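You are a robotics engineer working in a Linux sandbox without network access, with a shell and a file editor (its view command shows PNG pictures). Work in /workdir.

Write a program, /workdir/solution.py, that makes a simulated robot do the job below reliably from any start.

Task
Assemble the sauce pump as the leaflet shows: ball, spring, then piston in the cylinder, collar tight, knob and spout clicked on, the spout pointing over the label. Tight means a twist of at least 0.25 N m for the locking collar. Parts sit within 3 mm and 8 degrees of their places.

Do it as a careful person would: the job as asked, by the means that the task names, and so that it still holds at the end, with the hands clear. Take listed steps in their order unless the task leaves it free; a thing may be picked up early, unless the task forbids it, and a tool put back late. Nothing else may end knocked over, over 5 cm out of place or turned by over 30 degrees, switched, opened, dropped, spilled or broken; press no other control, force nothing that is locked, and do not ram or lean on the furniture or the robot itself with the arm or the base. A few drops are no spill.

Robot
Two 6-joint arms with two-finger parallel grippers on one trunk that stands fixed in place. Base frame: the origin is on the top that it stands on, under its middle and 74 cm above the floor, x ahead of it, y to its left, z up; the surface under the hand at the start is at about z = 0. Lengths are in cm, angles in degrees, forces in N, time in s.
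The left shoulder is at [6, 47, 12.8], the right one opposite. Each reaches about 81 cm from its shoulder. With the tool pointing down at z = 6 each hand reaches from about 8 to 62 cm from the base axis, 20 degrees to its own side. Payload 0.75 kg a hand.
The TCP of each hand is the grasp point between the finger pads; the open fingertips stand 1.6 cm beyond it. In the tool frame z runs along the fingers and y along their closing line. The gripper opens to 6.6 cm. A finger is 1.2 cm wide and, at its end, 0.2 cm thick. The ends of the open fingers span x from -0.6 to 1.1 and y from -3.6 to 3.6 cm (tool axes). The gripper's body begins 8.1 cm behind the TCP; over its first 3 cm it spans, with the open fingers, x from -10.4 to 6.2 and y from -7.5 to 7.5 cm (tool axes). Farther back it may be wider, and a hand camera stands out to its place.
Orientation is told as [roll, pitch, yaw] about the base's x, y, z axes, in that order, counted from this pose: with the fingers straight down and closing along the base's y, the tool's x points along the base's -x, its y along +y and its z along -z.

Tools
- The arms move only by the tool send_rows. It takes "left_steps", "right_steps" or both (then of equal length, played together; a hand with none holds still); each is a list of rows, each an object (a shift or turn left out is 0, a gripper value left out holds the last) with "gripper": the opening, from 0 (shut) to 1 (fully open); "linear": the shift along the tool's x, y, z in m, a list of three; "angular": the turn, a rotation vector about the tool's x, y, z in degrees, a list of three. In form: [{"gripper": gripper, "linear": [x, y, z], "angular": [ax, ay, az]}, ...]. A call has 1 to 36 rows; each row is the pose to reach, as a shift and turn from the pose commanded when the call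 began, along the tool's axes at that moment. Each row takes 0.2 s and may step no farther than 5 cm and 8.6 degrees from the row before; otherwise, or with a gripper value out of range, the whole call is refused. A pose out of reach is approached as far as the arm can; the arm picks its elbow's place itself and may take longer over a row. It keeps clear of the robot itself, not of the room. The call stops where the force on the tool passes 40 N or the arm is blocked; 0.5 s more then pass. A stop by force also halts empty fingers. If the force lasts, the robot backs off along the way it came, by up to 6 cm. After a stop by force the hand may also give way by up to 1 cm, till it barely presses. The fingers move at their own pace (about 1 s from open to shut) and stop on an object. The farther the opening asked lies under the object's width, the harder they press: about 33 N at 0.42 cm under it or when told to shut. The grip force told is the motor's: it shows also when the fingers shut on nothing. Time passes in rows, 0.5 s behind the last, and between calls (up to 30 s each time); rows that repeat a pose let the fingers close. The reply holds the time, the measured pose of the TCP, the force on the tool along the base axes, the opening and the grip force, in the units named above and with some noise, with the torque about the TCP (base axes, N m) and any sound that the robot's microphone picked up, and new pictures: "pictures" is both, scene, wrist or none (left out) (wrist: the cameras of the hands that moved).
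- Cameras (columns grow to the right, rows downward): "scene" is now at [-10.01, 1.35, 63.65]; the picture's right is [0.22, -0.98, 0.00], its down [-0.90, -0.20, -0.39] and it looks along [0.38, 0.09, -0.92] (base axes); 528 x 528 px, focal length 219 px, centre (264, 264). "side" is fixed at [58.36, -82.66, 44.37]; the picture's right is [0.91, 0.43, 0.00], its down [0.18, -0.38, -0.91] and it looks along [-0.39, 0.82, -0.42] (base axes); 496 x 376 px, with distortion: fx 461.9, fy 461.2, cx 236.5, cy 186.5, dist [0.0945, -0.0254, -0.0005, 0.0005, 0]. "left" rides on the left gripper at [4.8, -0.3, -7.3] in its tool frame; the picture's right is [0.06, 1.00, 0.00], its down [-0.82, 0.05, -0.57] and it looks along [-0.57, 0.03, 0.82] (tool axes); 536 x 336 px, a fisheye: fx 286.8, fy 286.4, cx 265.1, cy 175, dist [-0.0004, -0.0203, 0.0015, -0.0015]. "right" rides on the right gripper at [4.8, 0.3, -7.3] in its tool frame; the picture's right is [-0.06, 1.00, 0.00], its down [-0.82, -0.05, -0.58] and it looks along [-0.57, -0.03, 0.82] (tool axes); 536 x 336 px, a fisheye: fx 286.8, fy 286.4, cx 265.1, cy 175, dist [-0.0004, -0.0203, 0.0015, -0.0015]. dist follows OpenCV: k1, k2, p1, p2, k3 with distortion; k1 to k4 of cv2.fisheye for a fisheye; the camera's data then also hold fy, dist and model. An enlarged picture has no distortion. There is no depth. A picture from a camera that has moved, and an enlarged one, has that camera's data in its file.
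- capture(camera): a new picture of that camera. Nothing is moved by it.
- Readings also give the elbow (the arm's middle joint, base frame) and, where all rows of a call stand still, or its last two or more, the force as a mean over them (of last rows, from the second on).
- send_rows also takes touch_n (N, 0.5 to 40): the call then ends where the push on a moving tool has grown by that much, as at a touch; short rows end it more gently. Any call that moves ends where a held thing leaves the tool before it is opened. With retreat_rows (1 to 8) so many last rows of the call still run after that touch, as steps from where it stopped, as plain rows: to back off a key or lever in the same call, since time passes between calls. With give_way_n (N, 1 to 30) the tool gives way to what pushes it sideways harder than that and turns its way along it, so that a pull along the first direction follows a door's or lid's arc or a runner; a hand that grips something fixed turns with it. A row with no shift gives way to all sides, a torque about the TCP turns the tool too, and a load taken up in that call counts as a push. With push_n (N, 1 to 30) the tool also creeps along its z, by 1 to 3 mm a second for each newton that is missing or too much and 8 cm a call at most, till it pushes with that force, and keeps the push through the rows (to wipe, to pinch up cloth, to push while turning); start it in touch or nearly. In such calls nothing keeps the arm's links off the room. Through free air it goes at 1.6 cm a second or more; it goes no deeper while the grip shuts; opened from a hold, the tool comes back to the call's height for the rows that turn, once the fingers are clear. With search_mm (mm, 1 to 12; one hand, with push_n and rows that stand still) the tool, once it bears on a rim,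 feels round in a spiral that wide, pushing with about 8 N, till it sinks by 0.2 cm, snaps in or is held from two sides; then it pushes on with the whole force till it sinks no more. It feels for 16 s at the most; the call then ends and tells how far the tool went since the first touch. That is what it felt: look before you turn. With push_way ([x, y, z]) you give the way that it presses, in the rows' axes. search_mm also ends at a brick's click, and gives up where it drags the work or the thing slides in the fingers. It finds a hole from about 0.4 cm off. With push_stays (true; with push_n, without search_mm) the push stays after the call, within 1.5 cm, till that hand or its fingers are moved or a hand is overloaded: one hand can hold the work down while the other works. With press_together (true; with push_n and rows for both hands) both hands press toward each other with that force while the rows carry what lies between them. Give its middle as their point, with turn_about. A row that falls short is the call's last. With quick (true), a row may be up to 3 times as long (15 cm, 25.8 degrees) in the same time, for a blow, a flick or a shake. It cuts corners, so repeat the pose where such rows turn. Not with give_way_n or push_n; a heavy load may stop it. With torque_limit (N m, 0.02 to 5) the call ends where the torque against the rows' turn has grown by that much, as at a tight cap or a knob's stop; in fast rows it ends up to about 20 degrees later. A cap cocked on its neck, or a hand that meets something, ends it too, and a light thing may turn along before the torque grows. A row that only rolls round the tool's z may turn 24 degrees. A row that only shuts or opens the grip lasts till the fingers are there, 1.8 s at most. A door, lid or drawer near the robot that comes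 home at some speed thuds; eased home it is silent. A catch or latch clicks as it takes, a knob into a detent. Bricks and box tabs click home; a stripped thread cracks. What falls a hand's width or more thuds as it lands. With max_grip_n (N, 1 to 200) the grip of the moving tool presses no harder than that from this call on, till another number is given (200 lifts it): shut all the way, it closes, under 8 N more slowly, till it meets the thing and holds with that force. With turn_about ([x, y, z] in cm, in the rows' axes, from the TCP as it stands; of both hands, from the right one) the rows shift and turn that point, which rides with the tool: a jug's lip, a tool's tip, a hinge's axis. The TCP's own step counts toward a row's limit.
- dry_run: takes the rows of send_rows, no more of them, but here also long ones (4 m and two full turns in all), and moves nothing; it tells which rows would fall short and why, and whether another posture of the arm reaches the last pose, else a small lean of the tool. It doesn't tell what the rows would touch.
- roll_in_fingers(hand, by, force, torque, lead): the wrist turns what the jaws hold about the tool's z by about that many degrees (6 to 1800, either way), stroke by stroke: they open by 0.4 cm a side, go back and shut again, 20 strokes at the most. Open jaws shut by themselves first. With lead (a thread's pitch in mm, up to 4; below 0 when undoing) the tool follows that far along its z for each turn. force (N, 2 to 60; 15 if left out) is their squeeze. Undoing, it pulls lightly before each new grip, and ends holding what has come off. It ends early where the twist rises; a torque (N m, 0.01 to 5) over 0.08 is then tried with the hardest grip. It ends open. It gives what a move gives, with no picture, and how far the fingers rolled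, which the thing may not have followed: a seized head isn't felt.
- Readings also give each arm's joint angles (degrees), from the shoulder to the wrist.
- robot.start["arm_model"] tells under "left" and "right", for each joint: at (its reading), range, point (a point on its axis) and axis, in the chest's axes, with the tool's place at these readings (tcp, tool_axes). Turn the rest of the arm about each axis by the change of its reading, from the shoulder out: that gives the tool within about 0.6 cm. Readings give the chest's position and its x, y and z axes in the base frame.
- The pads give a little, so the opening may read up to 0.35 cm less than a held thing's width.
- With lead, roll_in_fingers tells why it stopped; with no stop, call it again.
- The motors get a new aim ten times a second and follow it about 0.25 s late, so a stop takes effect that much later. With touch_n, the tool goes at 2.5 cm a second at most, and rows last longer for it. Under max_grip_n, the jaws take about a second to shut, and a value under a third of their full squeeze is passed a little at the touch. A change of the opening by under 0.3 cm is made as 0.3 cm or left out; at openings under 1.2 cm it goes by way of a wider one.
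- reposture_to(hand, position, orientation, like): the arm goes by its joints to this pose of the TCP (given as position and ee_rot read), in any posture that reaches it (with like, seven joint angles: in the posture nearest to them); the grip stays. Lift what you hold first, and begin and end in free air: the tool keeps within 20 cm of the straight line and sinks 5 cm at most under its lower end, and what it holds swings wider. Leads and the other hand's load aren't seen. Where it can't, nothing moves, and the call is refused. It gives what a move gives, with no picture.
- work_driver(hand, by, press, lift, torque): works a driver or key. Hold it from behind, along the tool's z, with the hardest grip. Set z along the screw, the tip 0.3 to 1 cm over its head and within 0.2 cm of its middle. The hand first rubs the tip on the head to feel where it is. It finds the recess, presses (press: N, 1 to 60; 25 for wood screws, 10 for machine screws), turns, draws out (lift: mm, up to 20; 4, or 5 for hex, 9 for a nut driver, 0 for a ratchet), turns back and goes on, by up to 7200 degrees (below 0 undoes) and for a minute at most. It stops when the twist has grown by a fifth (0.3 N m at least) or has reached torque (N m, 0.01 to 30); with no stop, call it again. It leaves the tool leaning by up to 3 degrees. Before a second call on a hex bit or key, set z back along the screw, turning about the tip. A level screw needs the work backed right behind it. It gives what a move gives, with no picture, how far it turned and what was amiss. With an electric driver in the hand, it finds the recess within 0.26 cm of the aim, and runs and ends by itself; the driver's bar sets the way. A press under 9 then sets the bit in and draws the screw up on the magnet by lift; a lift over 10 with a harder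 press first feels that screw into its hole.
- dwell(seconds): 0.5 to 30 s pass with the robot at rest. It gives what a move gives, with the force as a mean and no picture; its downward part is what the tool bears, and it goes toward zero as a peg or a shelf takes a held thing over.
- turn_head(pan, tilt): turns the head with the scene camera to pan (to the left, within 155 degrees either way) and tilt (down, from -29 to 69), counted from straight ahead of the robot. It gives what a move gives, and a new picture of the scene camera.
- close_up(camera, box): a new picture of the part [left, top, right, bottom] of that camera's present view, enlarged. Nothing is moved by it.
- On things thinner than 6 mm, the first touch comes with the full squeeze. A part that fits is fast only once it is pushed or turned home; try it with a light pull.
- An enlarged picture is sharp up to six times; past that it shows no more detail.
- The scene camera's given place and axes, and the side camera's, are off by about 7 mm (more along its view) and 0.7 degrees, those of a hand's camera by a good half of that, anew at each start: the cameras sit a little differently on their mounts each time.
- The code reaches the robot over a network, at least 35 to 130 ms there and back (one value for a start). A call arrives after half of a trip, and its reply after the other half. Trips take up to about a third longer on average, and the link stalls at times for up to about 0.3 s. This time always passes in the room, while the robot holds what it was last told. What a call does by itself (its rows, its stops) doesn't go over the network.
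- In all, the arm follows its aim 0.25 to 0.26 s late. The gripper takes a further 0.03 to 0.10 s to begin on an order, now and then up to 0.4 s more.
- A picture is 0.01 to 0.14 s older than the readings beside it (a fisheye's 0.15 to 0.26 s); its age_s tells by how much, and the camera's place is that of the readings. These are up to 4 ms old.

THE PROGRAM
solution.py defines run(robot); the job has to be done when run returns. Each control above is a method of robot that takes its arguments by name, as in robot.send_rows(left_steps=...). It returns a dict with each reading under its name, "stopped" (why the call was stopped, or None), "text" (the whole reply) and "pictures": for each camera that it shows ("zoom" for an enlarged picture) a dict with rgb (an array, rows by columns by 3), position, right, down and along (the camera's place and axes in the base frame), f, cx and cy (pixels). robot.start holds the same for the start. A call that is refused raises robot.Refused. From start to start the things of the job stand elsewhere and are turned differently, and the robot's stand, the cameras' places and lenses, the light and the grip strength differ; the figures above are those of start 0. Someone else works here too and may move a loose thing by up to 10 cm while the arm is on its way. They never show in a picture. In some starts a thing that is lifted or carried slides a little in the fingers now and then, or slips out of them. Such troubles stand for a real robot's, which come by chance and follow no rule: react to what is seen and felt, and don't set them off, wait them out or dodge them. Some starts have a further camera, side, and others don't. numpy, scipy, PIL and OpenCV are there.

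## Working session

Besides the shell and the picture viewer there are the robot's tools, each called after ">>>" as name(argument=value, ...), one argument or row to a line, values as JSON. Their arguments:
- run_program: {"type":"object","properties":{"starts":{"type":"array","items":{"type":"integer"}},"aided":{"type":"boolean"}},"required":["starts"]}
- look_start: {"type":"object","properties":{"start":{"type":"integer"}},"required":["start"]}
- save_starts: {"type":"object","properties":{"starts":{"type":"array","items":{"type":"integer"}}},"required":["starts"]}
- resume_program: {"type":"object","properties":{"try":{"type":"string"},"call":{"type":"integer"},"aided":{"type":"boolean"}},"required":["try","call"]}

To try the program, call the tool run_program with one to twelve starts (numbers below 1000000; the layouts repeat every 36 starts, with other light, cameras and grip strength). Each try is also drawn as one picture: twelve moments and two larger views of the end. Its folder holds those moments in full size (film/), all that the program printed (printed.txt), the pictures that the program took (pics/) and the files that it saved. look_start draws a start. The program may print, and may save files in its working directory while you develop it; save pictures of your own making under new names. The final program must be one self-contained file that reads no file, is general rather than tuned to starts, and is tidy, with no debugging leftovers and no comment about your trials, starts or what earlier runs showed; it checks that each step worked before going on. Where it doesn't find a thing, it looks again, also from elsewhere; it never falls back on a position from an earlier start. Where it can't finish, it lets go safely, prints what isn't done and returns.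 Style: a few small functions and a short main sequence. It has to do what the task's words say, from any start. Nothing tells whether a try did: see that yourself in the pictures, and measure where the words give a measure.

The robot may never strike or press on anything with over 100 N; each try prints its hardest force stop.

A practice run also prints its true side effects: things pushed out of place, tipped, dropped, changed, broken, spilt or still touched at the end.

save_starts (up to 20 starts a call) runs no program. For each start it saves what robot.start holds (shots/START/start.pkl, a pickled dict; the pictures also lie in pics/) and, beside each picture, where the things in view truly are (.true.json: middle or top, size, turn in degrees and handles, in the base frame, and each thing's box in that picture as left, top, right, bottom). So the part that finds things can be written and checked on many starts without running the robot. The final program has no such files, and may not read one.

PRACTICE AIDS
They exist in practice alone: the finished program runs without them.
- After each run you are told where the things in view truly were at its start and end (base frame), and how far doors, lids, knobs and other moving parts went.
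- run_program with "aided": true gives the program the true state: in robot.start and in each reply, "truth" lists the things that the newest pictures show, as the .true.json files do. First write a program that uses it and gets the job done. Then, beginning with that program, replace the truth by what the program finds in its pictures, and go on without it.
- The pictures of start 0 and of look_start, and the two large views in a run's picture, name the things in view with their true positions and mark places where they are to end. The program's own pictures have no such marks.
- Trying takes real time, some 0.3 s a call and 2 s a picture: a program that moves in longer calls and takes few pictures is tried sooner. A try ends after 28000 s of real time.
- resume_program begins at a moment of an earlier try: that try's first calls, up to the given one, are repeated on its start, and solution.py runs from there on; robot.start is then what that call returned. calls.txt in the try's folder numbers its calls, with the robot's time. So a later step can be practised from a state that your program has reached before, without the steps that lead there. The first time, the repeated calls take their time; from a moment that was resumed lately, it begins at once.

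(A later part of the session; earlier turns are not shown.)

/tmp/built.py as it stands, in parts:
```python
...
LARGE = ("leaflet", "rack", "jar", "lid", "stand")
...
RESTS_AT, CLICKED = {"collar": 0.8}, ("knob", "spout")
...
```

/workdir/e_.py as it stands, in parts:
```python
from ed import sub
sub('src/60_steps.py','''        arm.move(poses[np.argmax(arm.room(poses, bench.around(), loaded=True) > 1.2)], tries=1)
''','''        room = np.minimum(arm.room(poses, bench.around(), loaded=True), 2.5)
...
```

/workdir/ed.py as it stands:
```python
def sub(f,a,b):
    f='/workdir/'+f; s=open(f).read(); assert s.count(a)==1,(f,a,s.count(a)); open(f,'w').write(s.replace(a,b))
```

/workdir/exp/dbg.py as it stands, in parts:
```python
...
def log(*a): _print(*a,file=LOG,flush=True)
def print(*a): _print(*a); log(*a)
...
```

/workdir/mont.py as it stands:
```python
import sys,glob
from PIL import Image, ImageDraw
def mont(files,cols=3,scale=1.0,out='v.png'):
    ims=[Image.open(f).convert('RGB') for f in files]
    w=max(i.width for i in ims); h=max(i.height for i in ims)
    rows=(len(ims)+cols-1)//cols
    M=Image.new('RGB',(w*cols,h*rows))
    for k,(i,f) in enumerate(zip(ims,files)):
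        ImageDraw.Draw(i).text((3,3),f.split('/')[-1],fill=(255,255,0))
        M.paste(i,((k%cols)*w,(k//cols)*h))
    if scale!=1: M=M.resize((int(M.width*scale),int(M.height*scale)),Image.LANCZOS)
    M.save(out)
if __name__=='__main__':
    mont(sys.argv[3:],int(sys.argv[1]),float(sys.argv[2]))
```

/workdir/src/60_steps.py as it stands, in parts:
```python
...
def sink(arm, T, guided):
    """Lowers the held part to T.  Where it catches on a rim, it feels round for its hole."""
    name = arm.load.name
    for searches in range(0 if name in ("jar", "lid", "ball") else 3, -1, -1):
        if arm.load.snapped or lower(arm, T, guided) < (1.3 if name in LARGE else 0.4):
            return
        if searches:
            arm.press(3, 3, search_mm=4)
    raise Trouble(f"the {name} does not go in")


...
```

>>> run_program(
  starts=[132,133,134,136,138,139,140,141,144,145,146,147],
  aided=true,
)

```text
start 132: the program ran to its end; ended at 1095 s after 639 calls; force stops 0; side effects: none; picture: runs/059_start132/film.png
truly, at the start (base frame, cm): sauce pump stand middle [19.6, -3.2, 4.3], turned 131.0 degrees; sauce jar middle [36.2, 16.2, 4.3], turned -102.0 degrees; pump lid middle [29.6, 33.5, 1.6], turned -63.0 degrees; pump cylinder middle [35.1, -6.0, 5.4], turned 159.0 degrees; valve ball middle [28.5, -23.0, 2.8], turned -90.0 degrees; pump spring middle [19.0, -17.9, 2.4], turned -116.0 degrees; pump piston middle [37.8, -35.2, 3.9], turned 108.0 degrees; locking collar middle [13.0, 18.5, 1.4], turned -75.0 degrees; plunger knob middle [32.4, 46.1, 1.4], turned -174.0 degrees; pump spout middle [37.1, -24.1, 0.9], turned 101.0 degrees; leaflet middle [56.5, -28.0, 13.3], turned -96.0 degrees
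truly, at the end (base frame, cm): sauce pump stand middle [19.6, -3.2, 4.3], turned 131.0 degrees; sauce jar middle [19.6, -3.3, 5.7], turned 129.0 degrees; pump lid middle [19.6, -3.2, 10.9], turned 128.0 degrees; pump cylinder middle [18.3, -4.3, 8.2], turned -140.0 degrees; pump spring middle [18.2, -4.3, 7.6], turned -63.0 degrees; pump piston middle [18.2, -4.3, 13.9], turned -125.0 degrees; locking collar middle [18.2, -4.3, 12.8], turned -91.0 degrees; plunger knob middle [18.3, -4.3, 18.1], turned 134.0 degrees; pump spout middle [24.7, 0.9, 13.5], turned 130.0 degrees; tined rotor middle [31.0, 90.5, 6.1], turned -90.0 degrees; leaflet middle [56.5, -28.0, 13.3], turned -96.0 degrees
Trouble: the jar is not where it was.
The pump is assembled.

start 133: the program ran to its end; ended at 925 s after 585 calls; force stops 0; side effects: none; picture: runs/059_start133/film.png
truly, at the start (base frame, cm): sauce pump stand middle [22.5, 8.2, 4.3], turned -125.0 degrees; sauce jar middle [41.6, 13.2, 4.3], turned -98.0 degrees; pump lid middle [44.0, 32.2, 1.6], turned -60.0 degrees; pump cylinder middle [22.5, -33.7, 5.4], turned 166.0 degrees; valve ball middle [28.5, -18.0, 2.8], turned -90.0 degrees; pump spring middle [46.0, -3.7, 2.4], turned 164.0 degrees; pump piston middle [36.9, -16.8, 3.9], turned 58.0 degrees; locking collar middle [27.2, 46.8, 1.4], turned 167.0 degrees; plunger knob middle [24.4, 39.0, 1.4], turned 63.0 degrees; pump spout middle [37.3, -28.8, 0.9], turned -90.0 degrees; leaflet middle [60.8, -19.1, 13.3], turned -89.0 degrees
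truly, at the end (base frame, cm): sauce pump stand middle [22.2, 8.2, 4.3], turned -127.0 degrees; sauce jar middle [22.1, 8.4, 5.7], turned -128.0 degrees; pump lid middle [22.0, 8.5, 10.9], turned -128.0 degrees; pump cylinder middle [23.4, 7.4, 8.2], turned 142.0 degrees; valve ball middle [23.4, 7.4, 4.0], turned -57.0 degrees; pump spring middle [23.5, 7.4, 7.6], turned -122.0 degrees; pump piston middle [23.4, 7.3, 13.9], turned 139.0 degrees; locking collar middle [23.4, 7.4, 12.8], turned 102.0 degrees; plunger knob middle [23.3, 7.3, 18.1], turned 55.0 degrees; pump spout middle [16.9, 12.5, 13.5], turned -129.0 degrees; tined rotor middle [31.0, 95.5, 6.1], turned -90.0 degrees
The pump is assembled.

start 134: the program ran to its end; ended at 962 s after 596 calls; force stops 0; side effects: none; picture: runs/059_start134/film.png
truly, at the start (base frame, cm): sauce pump stand middle [27.1, 12.3, 4.3], turned -92.0 degrees; sauce jar middle [39.0, -5.2, 4.3], turned -180.0 degrees; pump lid middle [10.5, 29.4, 1.6], turned -96.0 degrees; pump cylinder middle [8.8, -23.8, 5.4], turned -134.0 degrees; valve ball middle [28.5, -18.0, 2.8], turned -90.0 degrees; pump spring middle [39.5, 10.5, 2.4], turned -41.0 degrees; pump piston middle [34.2, -34.5, 3.9], turned 157.0 degrees; locking collar middle [31.8, 39.1, 1.4], turned -85.0 degrees; plunger knob middle [21.5, 44.8, 1.4], turned 166.0 degrees; pump spout middle [10.7, -30.6, 0.9], turned 45.0 degrees; leaflet middle [59.1, -19.6, 13.3], turned -83.0 degrees
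truly, at the end (base frame, cm): sauce pump stand middle [27.1, 12.3, 4.3], turned -92.0 degrees; sauce jar middle [27.2, 12.3, 5.7], turned -93.0 degrees; pump lid middle [27.3, 12.2, 10.9], turned -94.0 degrees; pump cylinder middle [29.1, 12.1, 8.2], turned 144.0 degrees; pump spring middle [29.2, 12.1, 7.6], turned 52.0 degrees; pump piston middle [29.0, 12.1, 13.9], turned 141.0 degrees; locking collar middle [29.1, 12.1, 12.8], turned -168.0 degrees; plunger knob middle [28.9, 12.2, 18.1], turned -165.0 degrees; pump spout middle [20.8, 12.6, 13.5], turned -94.0 degrees; tined rotor middle [31.0, 95.5, 6.1], turned -90.0 degrees
The pump is assembled.

start 136: the program ran to its end; ended at 1048 s after 612 calls; force stops 0; side effects: none; picture: runs/059_start136/film.png
truly, at the start (base frame, cm): sauce pump stand middle [34.8, 10.6, 4.3], turned 118.0 degrees; sauce jar middle [23.9, 55.1, 4.3], turned 112.0 degrees; pump lid middle [23.3, 34.6, 1.6], turned -98.0 degrees; pump cylinder middle [36.8, -30.8, 5.4], turned 119.0 degrees; valve ball middle [28.5, -18.0, 2.8], turned -90.0 degrees; pump spring middle [35.9, -8.3, 2.4], turned -118.0 degrees; pump piston middle [10.7, -14.6, 3.9], turned -141.0 degrees; locking collar middle [36.6, 34.1, 1.4], turned 138.0 degrees; plunger knob middle [48.7, 43.1, 1.4], turned -124.0 degrees; pump spout middle [29.8, -42.8, 0.9], turned 168.0 degrees; leaflet middle [55.7, -22.4, 13.3], turned -75.0 degrees
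truly, at the end (base frame, cm): sauce pump stand middle [34.7, 10.7, 4.3], turned 117.0 degrees; sauce jar middle [34.6, 10.7, 5.7], turned 115.0 degrees; pump lid middle [34.5, 10.7, 10.9], turned 114.0 degrees; pump cylinder middle [32.9, 9.9, 8.2], turned 69.0 degrees; valve ball middle [32.9, 9.9, 4.0], turned -164.0 degrees; pump spring middle [32.9, 9.9, 7.6], turned -161.0 degrees; pump piston middle [32.8, 9.9, 13.9], turned 116.0 degrees; locking collar middle [32.9, 9.9, 12.8], turned -84.0 degrees; plunger knob middle [32.8, 10.0, 18.1], turned -172.0 degrees; pump spout middle [40.4, 13.4, 13.5], turned 116.0 degrees; tined rotor middle [31.0, 95.5, 6.1], turned -90.0 degrees
The pump is assembled.

start 138: the program ran to its end; ended at 1018 s after 616 calls; force stops 0; side effects: none; picture: runs/059_start138/film.png
truly, at the start (base frame, cm): sauce pump stand middle [24.5, -2.0, 4.3], turned -137.0 degrees; sauce jar middle [34.0, 21.8, 4.3], turned -21.0 degrees; pump lid middle [51.2, 22.2, 1.6], turned -175.0 degrees; pump cylinder middle [45.6, 5.7, 5.4], turned -69.0 degrees; valve ball middle [28.5, -28.0, 2.8], turned -90.0 degrees; pump spring middle [34.6, -50.4, 2.4], turned 176.0 degrees; pump piston middle [34.0, -15.7, 3.9], turned 164.0 degrees; locking collar middle [11.6, 20.0, 1.4], turned 72.0 degrees; plunger knob middle [20.2, 43.3, 1.4], turned -40.0 degrees; pump spout middle [33.6, -37.5, 0.9], turned 20.0 degrees; leaflet middle [55.4, -31.3, 13.3], turned -95.0 degrees
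truly, at the end (base frame, cm): sauce pump stand middle [24.4, -2.0, 4.3], turned -137.0 degrees; sauce jar middle [24.5, -2.0, 5.7], turned 41.0 degrees; pump lid middle [24.5, -2.0, 10.9], turned -140.0 degrees; pump cylinder middle [25.6, -3.4, 8.2], turned -105.0 degrees; valve ball middle [25.6, -3.4, 4.0], turned -65.0 degrees; pump spring middle [25.6, -3.4, 7.6], turned -83.0 degrees; pump piston middle [25.6, -3.4, 13.9], turned -174.0 degrees; locking collar middle [25.6, -3.4, 12.8], turned 26.0 degrees; plunger knob middle [25.5, -3.3, 18.1], turned 16.0 degrees; pump spout middle [20.3, 3.0, 13.5], turned -139.0 degrees; tined rotor middle [31.0, 85.5, 6.1], turned -90.0 degrees; leaflet middle [55.4, -31.3, 13.3], turned -95.0 degrees
The pump is assembled.

start 139: the program ran to its end; ended at 1284 s after 715 calls; force stops 0; side effects: none; picture: runs/059_start139/film.png
truly, at the start (base frame, cm): sauce pump stand middle [16.6, -6.6, 4.3], turned 108.0 degrees; sauce jar middle [24.6, 13.0, 4.3], turned 127.0 degrees; pump lid middle [19.7, 33.3, 1.6], turned -159.0 degrees; pump cylinder middle [26.6, -53.4, 5.4], turned 1.0 degrees; valve ball middle [28.5, -28.0, 2.8], turned -90.0 degrees; pump spring middle [37.9, -25.0, 2.4], turned 12.0 degrees; pump piston middle [21.4, -21.4, 3.9], turned -93.0 degrees; locking collar middle [55.2, 16.0, 1.4], turned -24.0 degrees; plunger knob middle [46.9, 37.2, 1.4], turned -114.0 degrees; pump spout middle [36.8, -40.2, 0.9], turned -55.0 degrees; leaflet middle [55.7, -19.9, 13.3], turned -83.0 degrees
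truly, at the end (base frame, cm): sauce pump stand middle [22.7, -5.2, 4.3], turned 114.0 degrees; sauce jar middle [22.7, -5.2, 5.7], turned 112.0 degrees; pump lid middle [22.8, -5.2, 10.9], turned 110.0 degrees; pump cylinder middle [21.2, -5.7, 8.2], turned 171.0 degrees; pump spring middle [21.2, -5.7, 7.6], turned 89.0 degrees; pump piston middle [21.2, -5.8, 13.9], turned -41.0 degrees; locking collar middle [21.1, -5.8, 12.8], turned -163.0 degrees; plunger knob middle [21.2, -5.8, 18.1], turned 119.0 degrees; pump spout middle [28.9, -2.8, 13.5], turned 112.0 degrees; tined rotor middle [31.0, 85.5, 6.1], turned -90.0 degrees
Trouble: the spout is not where it was.
The pump is assembled.

start 140: the program ran to its end; ended at 1197 s after 714 calls; force stops 0; side effects: none; picture: runs/059_start140/film.png
truly, at the start (base frame, cm): sauce pump stand middle [22.5, -7.0, 4.3], turned 17.0 degrees; sauce jar middle [39.6, 11.1, 4.3], turned 84.0 degrees; pump lid middle [22.6, 11.9, 1.6], turned -152.0 degrees; pump cylinder middle [38.2, -46.3, 5.4], turned -31.0 degrees; valve ball middle [28.5, -28.0, 2.8], turned -90.0 degrees; pump spring middle [33.4, 0.4, 2.4], turned -150.0 degrees; pump piston middle [12.0, -9.8, 3.9], turned -18.0 degrees; locking collar middle [30.6, 33.2, 1.4], turned -81.0 degrees; plunger knob middle [37.9, 45.8, 1.4], turned 36.0 degrees; pump spout middle [35.6, -29.2, 0.9], turned -150.0 degrees; leaflet middle [58.0, -22.3, 13.3], turned -93.0 degrees
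truly, at the end (base frame, cm): sauce pump stand middle [22.6, -7.0, 4.3], turned 17.0 degrees; sauce jar middle [22.6, -7.0, 5.7], turned 16.0 degrees; pump lid middle [22.6, -7.1, 10.9], turned 14.0 degrees; pump cylinder middle [22.2, -5.4, 8.2], turned 77.0 degrees; valve ball middle [22.2, -5.4, 4.0], turned -90.0 degrees; pump spring middle [22.2, -5.3, 7.6], turned -176.0 degrees; pump piston middle [22.1, -5.4, 13.9], turned -48.0 degrees; locking collar middle [22.1, -5.3, 12.8], turned 107.0 degrees; plunger knob middle [22.1, -5.4, 18.1], turned -131.0 degrees; pump spout middle [24.2, -13.4, 13.5], turned 15.0 degrees; tined rotor middle [31.0, 85.5, 6.1], turned -90.0 degrees
Trouble: the right arm was stopped: stopped in row 10 (right hand): the held thing left the tool; the commanded pose is now the measured one.
The pump is assembled.

start 141: the program ran to its end; ended at 1099 s after 659 calls; force stops 0; side effects: none; picture: runs/059_start141/film.png
truly, at the start (base frame, cm): sauce pump stand middle [36.1, -12.1, 4.3], turned 66.0 degrees; sauce jar middle [42.0, 15.8, 4.3], turned 13.0 degrees; pump lid middle [14.4, 4.9, 1.6], turned -18.0 degrees; pump cylinder middle [20.9, -35.5, 5.4], turned -74.0 degrees; valve ball middle [28.5, -28.0, 2.8], turned -90.0 degrees; pump spring middle [18.7, -6.4, 2.4], turned 44.0 degrees; pump piston middle [24.9, -42.5, 3.9], turned -45.0 degrees; locking collar middle [20.6, 40.5, 1.4], turned -23.0 degrees; plunger knob middle [56.6, 19.4, 1.4], turned -146.0 degrees; pump spout middle [35.6, -32.7, 0.9], turned -148.0 degrees; leaflet middle [58.3, -26.5, 13.3], turned -84.0 degrees
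truly, at the end (base frame, cm): sauce pump stand middle [36.2, -12.1, 4.3], turned 66.0 degrees; sauce jar middle [36.2, -12.2, 5.7], turned 65.0 degrees; pump lid middle [36.1, -12.1, 10.9], turned 63.0 degrees; pump cylinder middle [34.5, -11.4, 8.2], turned -115.0 degrees; valve ball middle [34.5, -11.4, 4.0], turned -81.0 degrees; pump spring middle [34.6, -11.3, 7.6], turned -48.0 degrees; pump piston middle [34.5, -11.4, 13.9], turned -89.0 degrees; locking collar middle [34.5, -11.3, 12.8], turned 136.0 degrees; plunger knob middle [34.5, -11.5, 18.1], turned 130.0 degrees; pump spout middle [42.0, -15.0, 13.5], turned 65.0 degrees; tined rotor middle [31.0, 85.5, 6.1], turned -90.0 degrees
The pump is assembled.

start 144: the program ran to its end; ended at 1087 s after 659 calls; force stops 0; side effects: none; picture: runs/059_start144/film.png
truly, at the start (base frame, cm): sauce pump stand middle [37.2, -12.0, 4.3], turned -108.0 degrees; sauce jar middle [13.8, 3.4, 4.3], turned -94.0 degrees; pump lid middle [25.9, 42.4, 1.6], turned 153.0 degrees; pump cylinder middle [17.7, -24.4, 5.4], turned 126.0 degrees; valve ball middle [28.5, -28.0, 2.8], turned -90.0 degrees; pump spring middle [24.4, -12.4, 2.4], turned 117.0 degrees; pump piston middle [6.7, -25.3, 3.9], turned -130.0 degrees; locking collar middle [47.6, 21.6, 1.4], turned -48.0 degrees; plunger knob middle [35.1, 3.9, 1.4], turned -126.0 degrees; pump spout middle [39.0, -28.3, 0.9], turned 104.0 degrees; leaflet middle [59.9, -23.9, 13.3], turned -92.0 degrees
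truly, at the end (base frame, cm): sauce pump stand middle [38.5, -11.4, 4.3], turned -118.0 degrees; sauce jar middle [38.6, -11.4, 5.7], turned 61.0 degrees; pump lid middle [38.7, -11.3, 10.9], turned -120.0 degrees; pump cylinder middle [40.3, -12.3, 8.2], turned 83.0 degrees; valve ball middle [40.3, -12.3, 4.0], turned -108.0 degrees; pump spring middle [40.3, -12.3, 7.6], turned 171.0 degrees; pump piston middle [40.3, -12.3, 13.9], turned 100.0 degrees; locking collar middle [40.3, -12.2, 12.8], turned -166.0 degrees; plunger knob middle [40.3, -12.2, 18.1], turned -140.0 degrees; pump spout middle [33.0, -8.2, 13.5], turned -117.0 degrees; tined rotor middle [31.0, 85.5, 6.1], turned -90.0 degrees
The pump is assembled.

start 145: the program ran to its end; ended at 1056 s after 651 calls; force stops 0; side effects: none; picture: runs/059_start145/film.png
truly, at the start (base frame, cm): sauce pump stand middle [28.9, -4.5, 4.3], turned -5.0 degrees; sauce jar middle [14.0, 6.9, 4.3], turned -174.0 degrees; pump lid middle [8.8, 25.3, 1.6], turned 26.0 degrees; pump cylinder middle [15.7, -18.2, 5.4], turned -136.0 degrees; valve ball middle [23.5, -28.0, 2.8], turned -90.0 degrees; pump spring middle [10.9, -10.2, 2.4], turned -12.0 degrees; pump piston middle [33.1, -28.2, 3.9], turned -160.0 degrees; locking collar middle [26.5, 47.0, 1.4], turned 162.0 degrees; plunger knob middle [25.5, 33.8, 1.4], turned 25.0 degrees; pump spout middle [11.7, -27.5, 0.9], turned -134.0 degrees; leaflet middle [47.8, -20.3, 13.3], turned -94.0 degrees
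truly, at the end (base frame, cm): sauce pump stand middle [29.1, -4.6, 4.3], turned -4.0 degrees; sauce jar middle [29.1, -4.7, 5.7], turned 175.0 degrees; pump lid middle [29.1, -4.7, 10.9], turned -6.0 degrees; pump cylinder middle [29.3, -2.9, 8.2], turned -171.0 degrees; valve ball middle [29.3, -2.9, 4.0], turned -108.0 degrees; pump spring middle [29.3, -2.9, 7.6], turned -124.0 degrees; pump piston middle [29.3, -3.0, 13.9], turned -115.0 degrees; locking collar middle [29.3, -2.9, 12.8], turned -20.0 degrees; plunger knob middle [29.3, -3.0, 18.1], turned -84.0 degrees; pump spout middle [28.4, -11.2, 13.5], turned -6.0 degrees; tined rotor middle [26.0, 85.5, 6.1], turned -90.0 degrees
The pump is assembled.

start 146: the program ran to its end; ended at 1092 s after 672 calls; force stops 0; side effects: none; picture: runs/059_start146/film.png
truly, at the start (base frame, cm): sauce pump stand middle [18.7, -4.7, 4.3], turned -101.0 degrees; sauce jar middle [44.4, 0.7, 4.3], turned -142.0 degrees; pump lid middle [33.6, 20.2, 1.6], turned -153.0 degrees; pump cylinder middle [20.0, -17.0, 5.4], turned -163.0 degrees; valve ball middle [28.5, -28.0, 2.8], turned -90.0 degrees; pump spring middle [19.8, -41.9, 2.4], turned -157.0 degrees; pump piston middle [39.3, -18.2, 3.9], turned 140.0 degrees; locking collar middle [15.9, 8.3, 1.4], turned 117.0 degrees; plunger knob middle [33.3, 43.6, 1.4], turned 7.0 degrees; pump spout middle [35.2, -37.1, 0.9], turned -15.0 degrees; leaflet middle [53.8, -34.0, 13.3], turned -93.0 degrees
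truly, at the end (base frame, cm): sauce pump stand middle [26.7, -5.9, 4.3], turned -101.0 degrees; sauce jar middle [26.8, -5.9, 5.7], turned -102.0 degrees; pump lid middle [26.7, -5.9, 10.9], turned -104.0 degrees; pump cylinder middle [28.5, -6.3, 8.2], turned -171.0 degrees; valve ball middle [28.5, -6.3, 4.0], turned -44.0 degrees; pump spring middle [28.4, -6.3, 7.6], turned 167.0 degrees; pump piston middle [28.5, -6.3, 13.9], turned 144.0 degrees; locking collar middle [28.5, -6.3, 12.8], turned 170.0 degrees; plunger knob middle [28.6, -6.3, 18.1], turned -125.0 degrees; pump spout middle [20.4, -4.4, 13.5], turned -102.0 degrees; tined rotor middle [31.0, 85.5, 6.1], turned -90.0 degrees; leaflet middle [53.8, -34.0, 13.3], turned -93.0 degrees
The pump is assembled.

start 147: the program ran to its end; ended at 1165 s after 709 calls; force stops 0; side effects: none; picture: runs/059_start147/film.png
truly, at the start (base frame, cm): sauce pump stand middle [27.3, -7.3, 4.3], turned -79.0 degrees; sauce jar middle [27.7, 9.1, 4.3], turned 20.0 degrees; pump lid middle [25.7, 29.2, 1.6], turned -3.0 degrees; pump cylinder middle [43.9, -5.5, 5.4], turned -112.0 degrees; valve ball middle [28.5, -28.0, 2.8], turned -90.0 degrees; pump spring middle [42.0, -26.2, 2.4], turned -15.0 degrees; pump piston middle [43.2, -11.3, 3.9], turned 168.0 degrees; locking collar middle [50.1, 7.0, 1.4], turned 6.0 degrees; plunger knob middle [25.3, 48.7, 1.4], turned 87.0 degrees; pump spout middle [39.6, -18.5, 0.9], turned -80.0 degrees; leaflet middle [58.4, -30.7, 13.3], turned -90.0 degrees
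truly, at the end (base frame, cm): sauce pump stand middle [27.3, -7.3, 4.3], turned -79.0 degrees; sauce jar middle [27.2, -7.3, 5.7], turned -81.0 degrees; pump lid middle [27.1, -7.4, 10.9], turned -82.0 degrees; pump cylinder middle [28.8, -7.2, 8.2], turned -122.0 degrees; valve ball middle [28.8, -7.2, 4.0], turned -70.0 degrees; pump spring middle [28.8, -7.2, 7.6], turned -12.0 degrees; pump piston middle [28.9, -7.2, 13.9], turned 157.0 degrees; locking collar middle [28.9, -7.1, 12.8], turned 101.0 degrees; plunger knob middle [28.9, -7.2, 18.1], turned -112.0 degrees; pump spout middle [20.7, -8.5, 13.5], turned -80.0 degrees; tined rotor middle [31.0, 85.5, 6.1], turned -90.0 degrees; leaflet middle [58.4, -30.7, 13.3], turned -90.0 degrees
Trouble: the left arm was stopped: stopped in row 1 (left hand): the held thing left the tool; the commanded pose is now the measured one.
The pump is assembled.
```

```bash
cd /workdir && grep -h "^== put_in_ball\|FINAL" runs/059_start13[249]/log.txt | cut -c1-120; grep -n "^==\|shift\| pick" runs/059_start144/log.txt | cut -c1-130; grep -n "look[0-9]* #.*stand:" runs/059_start144/log.txt | sed 's/hand\[[^]]*\]//' | grep -o "look[0-9]* #[0-9]* [a-z_]*\|stand:[^t]*t" | paste - - | tail -32
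```

```text
== put_in_ball True call 271 pics 56 clock 439.9 cpu 74 ball[18.4, -4.4, 4.0]y-1.0t42
FINAL spout[-0.3 -0.   0. ]y-1t0
== put_in_ball True call 251 pics 47 clock 393.6 cpu 45 ball[29.1, 12.1, 4.0]y-103.0t81
FINAL ball[-0.1  0.3 -0. ]y-0t0 spring[ 0.1  0.3 -0. ]y0t1
== put_in_ball True call 265 pics 49 clock 422.3 cpu 71 ball[21.2, -5.7, 4.0]y-103.0t1
FINAL lid[-0.  -0.1  0. ]y-4t0 cylinder[ 0.2 -0.2  0. ]y0t0 ball[0.3 0.1 0. ]y0t0 spring[ 0.2 -0.2  0. ]y-0t0 spout[-0.3
45:== get_ready True call 54 pics 19 clock 127.0 cpu 25
46:  shift [0. 0. 0.] [] [ 37.66 -11.65  -0.  ]
47:== bring_near True call 54 pics 19 clock 127.0 cpu 25
48:  pick jar right seat cost 4.4 w0.3 lean 30 [  70.   42.   70.   27.   79. -117.]
107:== put_in_jar True call 113 pics 26 clock 211.2 cpu 29 jar[37.3, -12.0, 5.7]y72.0t0
108:  pick lid left seat cost 7.4 w3.74 lean 40 [  4.  21. 119. -25.  76. 162.]
162:== put_in_lid True call 167 pics 33 clock 294.9 cpu 34 lid[36.9, -11.9, 10.9]y-108.0t0
163:  pick cylinder right seat cost 2.3 w3.6 lean 10 [ 60.  -9. 123.   4.  58. -34.]
229:== put_in_cylinder True call 233 pics 40 clock 380.0 cpu 44 cylinder[38.7, -12.4, 8.2]y93.0t0
230:  pick ball right seat cost 4.9 w1.6 lean 0 [ 41.  12. 116.  -2.  52.  -6.]
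264:== put_in_ball True call 267 pics 47 clock 422.3 cpu 52 ball[38.7, -12.4, 4.0]y-97.0t12
265:  pick spring right seat cost 3.3 w2.0 lean 10 [ 67.  25.  98. -13.  54.  72.]
310:== put_in_spring True call 312 pics 55 clock 486.1 cpu 68 spring[39.0, -12.8, 7.6]y-176.0t0
311:  pick piston right seat cost 1.8 w0.98 lean 20 [  71.   -6.  130.   21.   60. -108.]
356:== put_in_piston True call 357 pics 62 clock 548.6 cpu 84 piston[39.2, -12.7, 13.9]y113.0t0
357:  pick collar left seat cost 5.3 w5.0 lean 50 [ -48.   48.   78.   50.   70. -121.]
418:== put_in_collar True call 416 pics 69 clock 654.7 cpu 94 collar[40.3, -12.4, 13.6]y-151.0t0
512:== tighten True call 507 pics 72 clock 809.3 cpu 98
513:  pick knob right seat cost 2.0 w4.0 lean 10 [61. 59. 43. -2. 68. -0.]
556:== put_in_knob True call 549 pics 79 clock 870.2 cpu 111 knob[40.2, -12.3, 18.1]y-141.0t1
557:  pick spout right table cost 30.1 w1.88 lean 3 [26. 31. 94.  2. 55. 98.]
587:  pick spout left hand cost 12.2 w1.88 lean 3 [-65.  43.  73.  -7.  65. 116.]
664:== put_in_spout True call 655 pics 94 clock 1074.4 cpu 161 spout[33.0, -8.2, 13.5]y-117.0t0
668:== rest True call 658 pics 94 clock 1087.3 cpu 161
look2 #27 get_bearings	stand:0.81/397[ 0.55  0.54 -0.06]t
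look4 #39 get_bearings	stand:0.72/375[ 0.46  0.53 -0.06]t
look6 #46 find_label	stand:0.73/327[ 0.48  0.42 -0.06]t
look7 #54 find_label	stand:0.66/434[ 0.45  0.35 -0.05]t
look10 #82 insert	stand:0.65/565[ 0.54  0.46 -0.05]t
look11 #90 insert	stand:0.66/274[ 0.59  0.5  -0.05]t
look12 #113 inspect	stand:0.67/162[ 0.5   0.47 -0.04]t
look15 #142 insert	stand:0.59/38[ 0.41  0.38 -0.05]t
look16 #151 insert	stand:0.66/221[ 0.5   0.39 -0.05]t
look17 #167 inspect	stand:0.58/192[ 0.53  0.45 -0.04]t
look20 #192 insert	stand:0.60/256[ 0.7   0.66 -0.03]t
look21 #199 insert	stand:0.57/216[ 0.73  0.69 -0.02]t
look25 #252 insert	stand:0.64/217[ 0.52  0.44 -0.03]t
look26 #257 insert	stand:0.68/218[ 0.5   0.4  -0.02]t
look30 #286 insert	stand:0.68/218[ 0.58  0.45 -0.02]t
look31 #292 insert	stand:0.68/218[ 0.56  0.48 -0.03]t
look36 #331 insert	stand:0.68/326[ 0.58  0.41 -0.02]t
look37 #338 insert	stand:0.68/258[ 0.62  0.55 -0.01]t
look41 #382 insert	stand:0.58/168[ 0.61  0.39 -0.03]t
look42 #388 insert	stand:0.70/250[ 0.55  0.45 -0.02]t
look43 #416 inspect	stand:0.32/4[-0.43  0.05 -0.02]t
look44 #427 close_on	stand:0.70/7[-0.03  0.35 -0.02]t
look46 #507 inspect	stand:0.66/9[-0.06  0.44 -0.01]t
look49 #526 insert	stand:0.43/246[ 0.35  0.59 -0.02]t
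look50 #536 insert	stand:0.58/259[ 0.37  0.45 -0.  ]t
look60 #630 insert	stand:0.64/234[0.35 0.43 0.  ]t
look61 #636 insert	stand:0.59/242[ 0.31  0.49 -0.  ]t
look62 #646 insert	stand:0.61/171[0.28 0.49 0.  ]t
look63 #655 inspect	stand:0.70/4[0.32 0.49 0.  ]t
```

```bash
cd /workdir && sed -n '378,418p' runs/059_start144/log.txt | cut -c1-190 | sed 's/hand\[[^]]*\]//'; python mont.py 3 0.66 runs/059_start144/look042.jpg runs/059_start144/head042.jpg runs/059_start144/look043.jpg
```

```text
    #378 l travel.travel rows14 miss[ 0.03  0.05 -0.05  0.53 -0.39  0.22] p[44.35  5.67 12.85] F[0.9, -1.3, -5.5] w4.88
    #379 l travel.travel rows14 miss[-0.3   0.07 -0.18  0.6  -0.05 -0.25] p[35.37 -7.85 25.59] F[2.3, -4.1, -6.0] w4.88
    #380 l travel.travel rows9 miss[-0.4  -0.44  0.59 -0.64 -0.64 -0.43] p[ 30.77 -14.52  23.07] F[-3.3, 10.9, -0.9] w4.85
 look41 #382 insert l ok  piston:0.66/93[0.47 0.33 0.06]t0/0 cylinder:0.73/169[0.58 0.38 0.06]t0/0 lid:0.83/64[0.6  0.32 0.08]t0/0 jar:0.66/6[0.58 0.
    #383 l insert.move rows7 miss[-0.24  0.03  0.   -0.02  0.17 -0.13] p[ 39.14 -12.01  23.07] F[-8.4, 18.5, -6.8] w4.85
    #384 l insert.move rows1 miss[0.08 0.1  0.11 0.11 0.19 0.01] p[ 39.46 -11.94  22.12] F[1.5, -0.7, 5.7] w4.85
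    #385 l insert.lower rows1 miss[ 0.09 -0.05 -0.42  0.04 -0.19  0.  ] p[ 39.47 -12.09  21.35] F[1.6, -4.3, 4.2] w4.85
    #386 l insert.lower rows1 miss[ 0.   -0.07  0.04  0.04  0.09 -0.06] p[ 39.38 -12.11  21.05] F[9.7, -20.6, 4.7] w4.85
 look42 #388 insert l ok  collar:0.66/251[0.52 0.49 0.29]t1/0 piston:0.75/44[0.37 0.49 0.06]t1/0 cylinder:0.62/21[0.51 0.48 0.06]t0/0 lid:0.80/208[0.
    #389 l insert.move rows1 miss[ 0.01  0.11 -0.38 -0.01 -0.05  0.12] p[ 39.26 -11.79  20.23] F[11.3, -21.5, 2.4] w4.85
    #390 l insert.move rows1 miss[-0.11  0.03 -0.01 -0.03  0.03 -0.32] p[ 39.13 -11.87  20.59] F[-7.4, 15.9, -4.9] w4.85
    #391 l insert.move rows1 miss[-0.01  0.07  0.1   0.06  0.14  0.24] p[ 39.24 -11.83  20.71] F[-8.4, 18.8, -5.1] w4.85
    #392 l sink.lower rows1 miss[-0.01  0.02  0.03 -0.13  0.02  0.19] p[ 39.24 -11.88  20.39] F[1.4, -2.2, 4.5] w4.85
    #393 l sink.lower rows1 miss[-0.07  0.04 -0.34  0.44 -0.04 -0.34] p[ 39.17 -11.86  19.69] F[1.5, -4.1, 5.2] w4.85
    #394 l sink.lower rows1 miss[-0.01  0.02 -0.29  0.02 -0.01  0.06] p[ 39.23 -11.88  19.05] F[1.7, -2.8, 3.6] w4.85
    #395 l sink.lower rows1 miss[-0.05 -0.06  0.08 -0.1  -0.02 -0.23] p[ 39.18 -11.94  18.79] F[1.4, -3.0, 4.8] w4.85
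    #396 l sink.lower rows1 miss[ 0.01 -0.01  0.19 -0.05  0.04 -0.  ] p[ 39.19 -11.95  18.63] F[-0.1, 0.8, 3.8] w4.85
    #397 l sink.lower rows1 miss[ 0.02 -0.03  0.01 -0.   -0.   -0.05] p[ 39.21 -11.98  18.28] F[0.6, -0.5, 4.5] w4.85
    #398 l sink.lower rows1 miss[-0.02 -0.    0.01 -0.07 -0.08 -0.07] p[ 39.19 -11.98  17.95] F[0.3, -2.1, 5.2] w4.85
    #399 l sink.lower rows1 miss[-0.02  0.03 -0.06  0.03 -0.05  0.02] p[ 39.17 -11.95  17.54] F[1.7, -2.0, 4.8] w4.85
    #400 l sink.lower rows1 miss[ 0.12  0.03 -0.11  0.08  0.    0.34] p[ 39.29 -11.92  17.08] F[-0.7, 2.8, 2.1] w4.85
    #401 l sink.lower rows1 miss[ 0.05  0.01  0.04  0.03 -0.06  0.14] p[ 39.35 -11.91  16.77] F[0.7, -1.5, 5.5] w4.85
    #402 l sink.lower rows1 miss[ 0.02 -0.09 -0.17  0.12  0.04 -0.17] p[ 39.37 -12.    16.24] F[-0.1, 1.0, 2.9] w4.85
    #403 l sink.lower rows1 miss[ 0.02 -0.12  0.2  -0.21 -0.23 -0.04] p[ 39.39 -12.12  16.09] F[1.6, -2.8, 6.1] w4.85
    #404 l sink.lower rows1 miss[ 0.05 -0.1   0.18 -0.8  -0.22 -0.06] p[ 39.44 -12.22  15.93] F[6.1, -12.7, 11.1] w4.85
   ! 405 send_rows {'stopped': 'stopped in row 3 (left hand): it sank and bears again, or is held from two sides', 'the left tool went since the first touch': [-0.13, 0.03, -1.04]}
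    #405 l press {'push_n': 3, 'search_mm': 4} moved[-0.11  0.05 -1.01  0.17 -1.53 -0.86] z14.92 F[0.2, 2.0, 0.2] Mz-0.14 w4.83
    #406 l sink.lower rows1 miss[ 0.02 -0.03  0.39 -0.15 -0.16  0.09] p[ 39.35 -12.21  14.95] F[2.3, -3.7, 2.9] w4.83
    #407 l sink.lower rows1 miss[ 0.02 -0.06  0.38 -0.22 -0.05 -0.08] p[ 39.37 -12.27  14.99] F[0.7, -3.9, 3.8] w4.83
    #408 l sink.lower rows1 miss[-0.02 -0.06  0.26 -0.51 -0.09  0.04] p[ 39.35 -12.34  14.89] F[0.5, -5.1, 8.3] w4.83
    #409 l sink.lower rows1 miss[-0.   -0.02  0.33 -0.23 -0.33 -0.17] p[ 39.35 -12.36  14.87] F[1.3, -4.2, 10.8] w4.83
    #410 l sink.lower rows1 miss[ 0.   -0.01  0.33 -0.19 -0.11 -0.01] p[ 39.35 -12.37  14.86] F[0.5, -3.4, 11.0] w4.83
   ! 411 send_rows {'the left tool went since the first touch': [1.15, 0.57, -0.28]}
    #411 l press {'push_n': 3, 'search_mm': 4} moved[ 1.12  0.56 -0.36 -0.67  0.14 -2.6 ] z14.50 F[-11.5, 19.1, 8.9] Mz-0.11 w4.8
    #412 l grip {'max_grip_n': 200} moved[ 0.19  0.13 -1.04  0.7   0.46  0.02] z13.46 F[-0.1, -1.1, 3.9] Mz0.08 w6.6
    #413 l let_go.move rows4 miss[ 0.12  0.09 -0.12  0.38 -0.13  0.14] p[38.22 -8.5  16.33] F[9.1, -16.9, -0.3] w6.6
    #414 l travel.travel rows14 miss[-0.03  0.01 -0.08 -0.17 -0.08 -0.37] p[34.92 -6.67 21.82] F[0.2, -1.9, -7.1] w6.6
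    #415 l travel.travel rows7 miss[-0.01 -0.12  0.06 -0.15 -0.12  0.09] p[31.45 -5.61 25.02] F[0.9, -2.0, -6.1] w6.6
 look43 #416 inspect l ok  collar:0.69/268[-0.33  0.34 -0.08]t1/0 lid:0.23/87[-0.57  0.12  0.08]t0/0 stand:0.32/4[-0.43  0.05 -0.02]t0/0
  inspect collar True [0.04 0.01 0.8 ] -63.4 collar[40.3, -12.4, 13.6]y-151.0t0
== put_in_collar True call 416 pics 69 clock 654.7 cpu 94 collar[40.3, -12.4, 13.6]y-151.0t0
```

View /workdir/v.png

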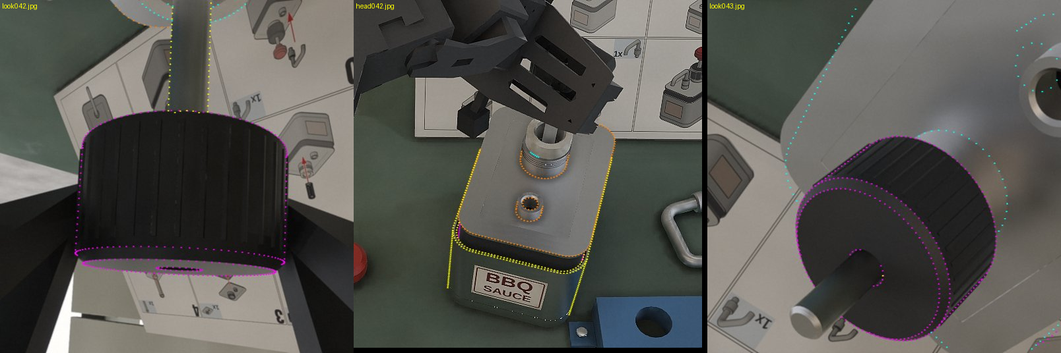

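```bash
cd /workdir && python - <<'E'
import glob,re
for d in sorted(glob.glob('runs/05[34569]*')):
    L=open(d+'/log.txt').read().split('\n'); out=[]
    for i,l in enumerate(L):
        if 'search_mm' in l:
            step=next((x.split()[1] for x in L[i:] if x.startswith('==')),'?')[7:]
            m=[float(x) for x in re.search(r'moved\[([^]]*)\]',l).group(1).split()]; z=float(re.search(r' z([\d.]+)',l).group(1))
            end=next((x for x in L[i:] if ' grip ' in x),''); zend=re.search(r' z([\d.]+)',end)
            out.append(f'{step} z{z-m[2]:.1f} d({m[0]:.1f},{m[1]:.1f},{m[2]:.1f})')
    if out: print(d[5:],' | '.join(out))
E
```

```text
053_start100 collar z15.6 d(0.1,0.1,-1.4)
053_start102 collar z16.2 d(0.2,-0.4,-1.2) | knob z20.2 d(-0.3,0.5,-0.9)
053_start80 collar z15.8 d(0.1,-0.1,-1.4)
053_start96 collar z16.0 d(0.3,0.2,-1.2)
053_start98 collar z15.7 d(0.0,-0.2,-1.2)
054_start103 collar z16.2 d(-0.8,0.3,-1.2) | knob z20.3 d(-0.3,0.2,-0.9)
054_start106 collar z15.8 d(0.2,0.1,-1.3)
054_start111 collar z16.1 d(0.2,-0.0,-1.2)
054_start112 collar z15.8 d(0.1,0.1,-1.4)
054_start113 knob z20.4 d(0.1,0.3,-0.8)
055_start114 knob z20.4 d(0.1,0.2,-0.9)
055_start118 knob z20.1 d(0.1,-0.4,-0.9)
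055_start120 collar z16.0 d(-0.0,-0.3,-1.2) | knob z20.6 d(-0.6,0.1,-0.8)
055_start121 collar z17.5 d(0.0,-0.5,-0.0) | collar z15.5 d(0.8,0.5,-1.3) | knob z20.1 d(0.3,-0.4,-0.8)
055_start124 knob z20.9 d(-0.1,0.1,-0.8) | knob z20.1 d(-0.5,0.2,-0.1)
055_start125 collar z15.9 d(0.1,-0.0,-1.2)
056_start127 collar z15.9 d(0.3,-0.2,-1.2)
056_start130 collar z15.4 d(-0.0,0.2,-1.3)
056_start135 knob z20.2 d(-0.4,0.3,-0.8)
056_start142 knob z20.2 d(-0.1,0.3,-0.9)
059_start132 collar z16.1 d(0.0,-0.2,-1.2) | knob z21.2 d(-0.0,0.1,-0.9)
059_start133 knob z20.3 d(-0.2,-0.0,-0.8)
059_start144 collar z15.9 d(-0.1,0.1,-1.0) | collar z14.9 d(1.1,0.6,-0.4)
059_start145 collar z16.0 d(-0.2,0.4,-1.3)
059_start146 spring z18.2 d(0.8,-0.1,-0.5) | spring z17.2 d(0.0,-0.4,-0.8)
059_start147 collar z16.7 d(0.2,-0.2,-1.4)
```

```bash
cd /workdir && python - <<'E'
from ed import sub
sub('src/60_steps.py','(1.3 if name in LARGE else 0.4)','(1.3 if name in LARGE else 0.4 if name in CLICKED else 0.8)')
E
awk '/== put_in_ball/,/== put_in_spring/' runs/059_start146/log.txt | grep -v "travel" | sed 's/hand\[[^]]*\]//; s/miss\[[^]]*\]//' | cut -c1-210 | tail -32; ls runs/059_start146/head*.jpg | tr '\n' ' '
```

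```text
    #279 r insert.move rows1  p[27.86 -7.35 21.05] F[-11.0, -13.4, -6.0] w1.93
    #280 r insert.move rows1  p[27.9  -7.32 20.69] F[9.7, 14.6, 4.1] w1.93
    #281 r insert.move rows1  p[27.9  -7.45 20.11] F[12.0, 16.4, 4.0] w1.93
    #282 r insert.lower rows1  p[27.79 -7.45 19.7 ] F[12.7, 14.8, 3.6] w1.93
    #283 r insert.lower rows1  p[27.72 -7.44 19.45] F[1.2, 1.8, 3.6] w1.93
 look33 #285 insert r ok  spring:0.46/194[-0.71 -0.94 -0.05]t3/4 cylinder:0.63/250[-0.98 -1.    0.02]t0/0 lid:0.71/247[-1.01 -1.01  0.  ]t0/0 jar:0.67/8[-1.03 -0.97 -0.02]t0/0 stand:0.55/222[-0.96 -1.03 -0.06]t
    #286 r insert.move rows1  p[27.87 -7.44 19.24] F[1.0, 1.9, 4.1] w1.93
    #287 r sink.lower rows1  p[27.93 -7.45 18.8 ] F[1.4, 2.1, 5.4] w1.93
    #288 r sink.lower rows1  p[27.78 -7.45 18.32] F[11.8, 15.0, 3.2] w1.93
    #289 r sink.lower rows1  p[27.77 -7.45 18.29] F[12.4, 12.4, 5.0] w1.93
    #290 r sink.lower rows1  p[27.79 -7.46 18.27] F[-9.5, -11.5, 0.3] w1.93
    #291 r sink.lower rows1  p[27.83 -7.41 18.25] F[4.3, 3.7, 15.1] w1.93
   ! 292 send_rows {'stopped': 'stopped in row 3 (right hand): it sank and bears again, or is held from two sides', 'the right tool went since the first touch': [0.79, -0.14, -0.5]}
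    #292 r press {'push_n': 3, 'search_mm': 4} moved[ 0.8  -0.12 -0.49 -0.5  -0.37 -0.68] z17.76 F[-4.9, -6.3, -3.1] Mz-0.07 w1.9
    #293 r sink.lower rows1  p[28.66 -7.51 17.76] F[3.8, 4.3, 4.4] w1.9
    #294 r sink.lower rows1  p[28.77 -7.5  17.59] F[4.1, 6.3, 4.8] w1.9
    #295 r sink.lower rows1  p[28.8  -7.54 17.23] F[3.4, 4.0, 8.3] w1.9
    #296 r sink.lower rows1  p[28.77 -7.53 17.16] F[7.4, 5.4, 15.7] w1.9
   ! 297 send_rows {'stopped': 'stopped in row 3 (right hand): it sank and bears again, or is held from two sides', 'the right tool went since the first touch': [0.01, -0.4, -0.88]}
    #297 r press {'push_n': 3, 'search_mm': 4} moved[ 0.03 -0.42 -0.85  0.09  0.61 -0.45] z16.30 F[-3.2, -2.9, -2.4] Mz-0.08 w1.9
    #298 r sink.lower rows1  p[28.82 -7.9  16.29] F[4.1, 4.8, 4.5] w1.9
    #299 r sink.lower rows1  p[28.85 -7.83 16.2 ] F[5.4, 5.3, 9.2] w1.9
    #300 r sink.lower rows1  p[28.78 -7.81 15.91] F[6.0, 5.3, 9.0] w1.9
    #301 r sink.lower rows1  p[28.71 -7.79 15.58] F[3.1, 4.7, 8.5] w1.9
    #302 r sink.lower rows1  p[28.68 -7.75 15.43] F[5.3, 6.8, 10.9] w1.9
    #303 r grip {'max_grip_n': 200} moved[ 0.09 -0.06 -0.18 -0.15 -0.42  0.1 ] z15.25 F[3.3, 4.3, 5.0] Mz0.08 w3.8
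    #304 r let_go.move rows4  p[30.48 -9.39 19.6 ] F[-0.3, 1.0, -7.0] w3.8
 look34 #306 look_into r ok  cylinder:0.73/173[-1.04 -0.97  0.01]t0/0
    #307 r look_into.move rows1  p[29.5  -7.71 19.42] F[-10.5, -13.3, -5.1] w3.8
 look35 #308 look_into r ok  cylinder:0.74/173[-1.   -0.89  0.01]t0/0
  look_into spring True [-0.14 -0.11 25.2 ] [114, 96, 103]
== put_in_spring True call 308 pics 57 clock 459.0 cpu 68 spring[28.8, -6.3, 7.6]y169.0t0
runs/059_start146/head012.jpg runs/059_start146/head013.jpg runs/059_start146/head017.jpg runs/059_start146/head018.jpg runs/059_start146/head022.jpg runs/059_start146/head023.jpg runs/059_start146/head027.jpg runs/059_start146/head028.jpg runs/059_start146/head032.jpg runs/059_start146/head033.jpg runs/059_start146/head038.jpg runs/059_start146/head039.jpg runs/059_start146/head043.jpg runs/059_start146/head044.jpg runs/059_start146/head051.jpg runs/059_start146/head052.jpg runs/059_start146/head062.jpg runs/059_start146/head063.jpg runs/059_start146/head064.jpg 
```

```bash
cd /workdir && python - <<'E'
import glob,re,collections
n=0
for d in sorted(glob.glob('runs/0[345]*')):
    try: L=open(d+'/log.txt').read().split('\n')
    except: continue
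    if not any('== get_ready' in l for l in L): continue
    n+=1
    for i,l in enumerate(L):
        if l.startswith('   !') and 'left the tool' in l:
            step=next((x.split()[1] for x in L[i:] if x.startswith('==')),'?')[7:]
            z=re.search(r' p\[[^]]* (\S+) *\]',L[i+1]); s=next((x for x in L[i:] if 'close_on' in x and 'look' in x and ' ok ' in x and step+':' in x),'')
            t=re.search(step+r':[^t]*t\d+/(\d+)',s)
            print(d[5:],step,'z',z and z.group(1),'tilt',t and t.group(1),end=' | ')
print(n)
E
```

```text
034_start0 jar z 22.63 tilt None | 034_start2 lid z 14.67 tilt 175 | 034_start7 piston z 10.09 tilt 0 | 035_start10 jar z 24.54 tilt None | 036_start10 jar z 15.13 tilt None | 045_start26 spout z 13.27 tilt 97 | 048_start36 spout z 5.23 tilt 97 | 050_start68 lid z 12.11 tilt 0 | 052_start72 lid z 6.11 tilt 0 | 052_start81 piston z 10.45 tilt 0 | 053_start100 piston z 10.12 tilt 0 | 053_start86 lid z 6.05 tilt 0 | 055_start117 lid z 10.62 tilt 0 | 055_start118 lid z 14.29 tilt 0 | 055_start118 spout z 5.66 tilt 97 | 056_start130 cylinder z 16.16 tilt 0 | 059_start140 spout z 8.9 tilt 97 | 059_start147 spout z 5.26 tilt 97 | 157
```

```bash
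cd /workdir && for r in 034_start0 034_start2 035_start10 036_start10; do echo "== $r"; grep -h "FINAL\|^== put_in_[jl]\|left the tool'" runs/$r/log.txt | cut -c1-230; ls runs/$r/*.pkl | grep ck_ | xargs -n1 basename | tr '\n' ' '; echo; done; python mont.py 2 0.8 runs/034_start2/film/$(ls runs/034_start2/film | tail -3 | head -1) runs/036_start10/film/$(ls runs/036_start10/film | tail -3 | head -1); ls runs/034_start2/film
```

```text
== 034_start0
   ! 129 send_rows {'stopped': 'stopped in row 5 (right hand): the held thing left the tool'}
== put_in_jar False call 177 pics 64 clock 312.7 cpu 70 jar[22.8, -25.7, 6.5]y0.0t97
FINAL jar[17.5 -9.5  0.8]y-72t97 lid[-48.2 -27.6  -9.3]y-99t0 cylinder[ 19.3 -23.6  -6.6]y0t88 ball[46.7 -6.6 -3.2]y-0t0 spring[  4.3 -13.8  -5.2]y-0t0 piston[ 22.1 -26.7 -10. ]y-0t0 collar[-35.2  -2.3 -11.4]y0t0 knob[-14.5  -8.7 
ck_bring_near.pkl ck_get_ready.pkl ck_put_in_jar.pkl ck_recover.pkl ck_rest.pkl 
== 034_start2
== put_in_jar True call 250 pics 63 clock 348.9 cpu 44 jar[24.1, -4.4, 9.6]y-103.0t33
   ! 268 send_rows {'stopped': 'stopped in row 1 (left hand): the held thing left the tool'}
== put_in_lid False call 407 pics 114 clock 608.6 cpu 66 lid[23.2, 10.7, 1.8]y68.0t175
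FINAL jar[ 0.1 -0.5  3.8]y1t36 lid[-14.5  -4.3  -9.1]y170t175 cylinder[13.2 -3.5 -2.8]y-0t0 ball[22.2  7.1 -1.2]y0t0 spring[37.6  1.5 -5.2]y-0t0 piston[ 10.4  15.6 -10. ]y-0t0 collar[-10.6 -13.  -11.4]y-0t0 knob[-48.8  -3.1 -16.7]
ck_bring_near.pkl ck_get_ready.pkl ck_put_in_jar.pkl ck_put_in_lid.pkl ck_recover.pkl ck_rest.pkl 
== 035_start10
   ! 282 send_rows {'stopped': 'stopped in row 9 (right hand): the held thing left the tool'}
== put_in_jar False call 282 pics 75 clock 440.9 cpu 54 jar[17.6, -25.9, 13.8]y44.0t5
FINAL jar[ 9.3 32.2 -1.4]y-43t0 lid[-51.5 -35.7  -9.3]y54t0 cylinder[-7.8 19.1 -2.8]y0t0 ball[-13.2   0.8  -1.2]y0t0 spring[-16.1 -11.3  -5.2]y0t0 piston[-21.5   1.3 -10. ]y0t0 collar[-43.3 -29.5 -11.4]y0t0 knob[-65.1 -17.  -16.7]
ck_bring_near.pkl ck_get_ready.pkl ck_put_in_jar.pkl ck_recover.pkl ck_rest.pkl 
== 036_start10
   ! 149 send_rows {'stopped': 'stopped in row 1 (right hand): the held thing left the tool'}
== put_in_jar False call 216 pics 72 clock 330.9 cpu 36 jar[17.5, -24.0, 5.7]y44.0t0
FINAL lid[-49.8 -35.9  -9.3]y55t0 cylinder[-7.1 19.6 -2.8]y0t0 ball[-12.1   1.3  -1.2]y0t0 spring[-14.8 -10.9  -5.2]y0t0 piston[-20.4   1.7 -10. ]y0t0 collar[-41.7 -29.5 -11.4]y0t0 knob[-63.7 -17.4 -16.7]y-0t0 spout[-24.8   6.6 -1
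ck_bring_near.pkl ck_get_ready.pkl ck_put_in_jar.pkl ck_recover.pkl ck_rest.pkl 
00_0s.png
01_21s.png
02_62s.png
03_100s.png
04_126s.png
05_159s.png
06_203s.png
07_258s.png
08_321s.png
09_442s.png
10_549s.png
11_635s.png
```

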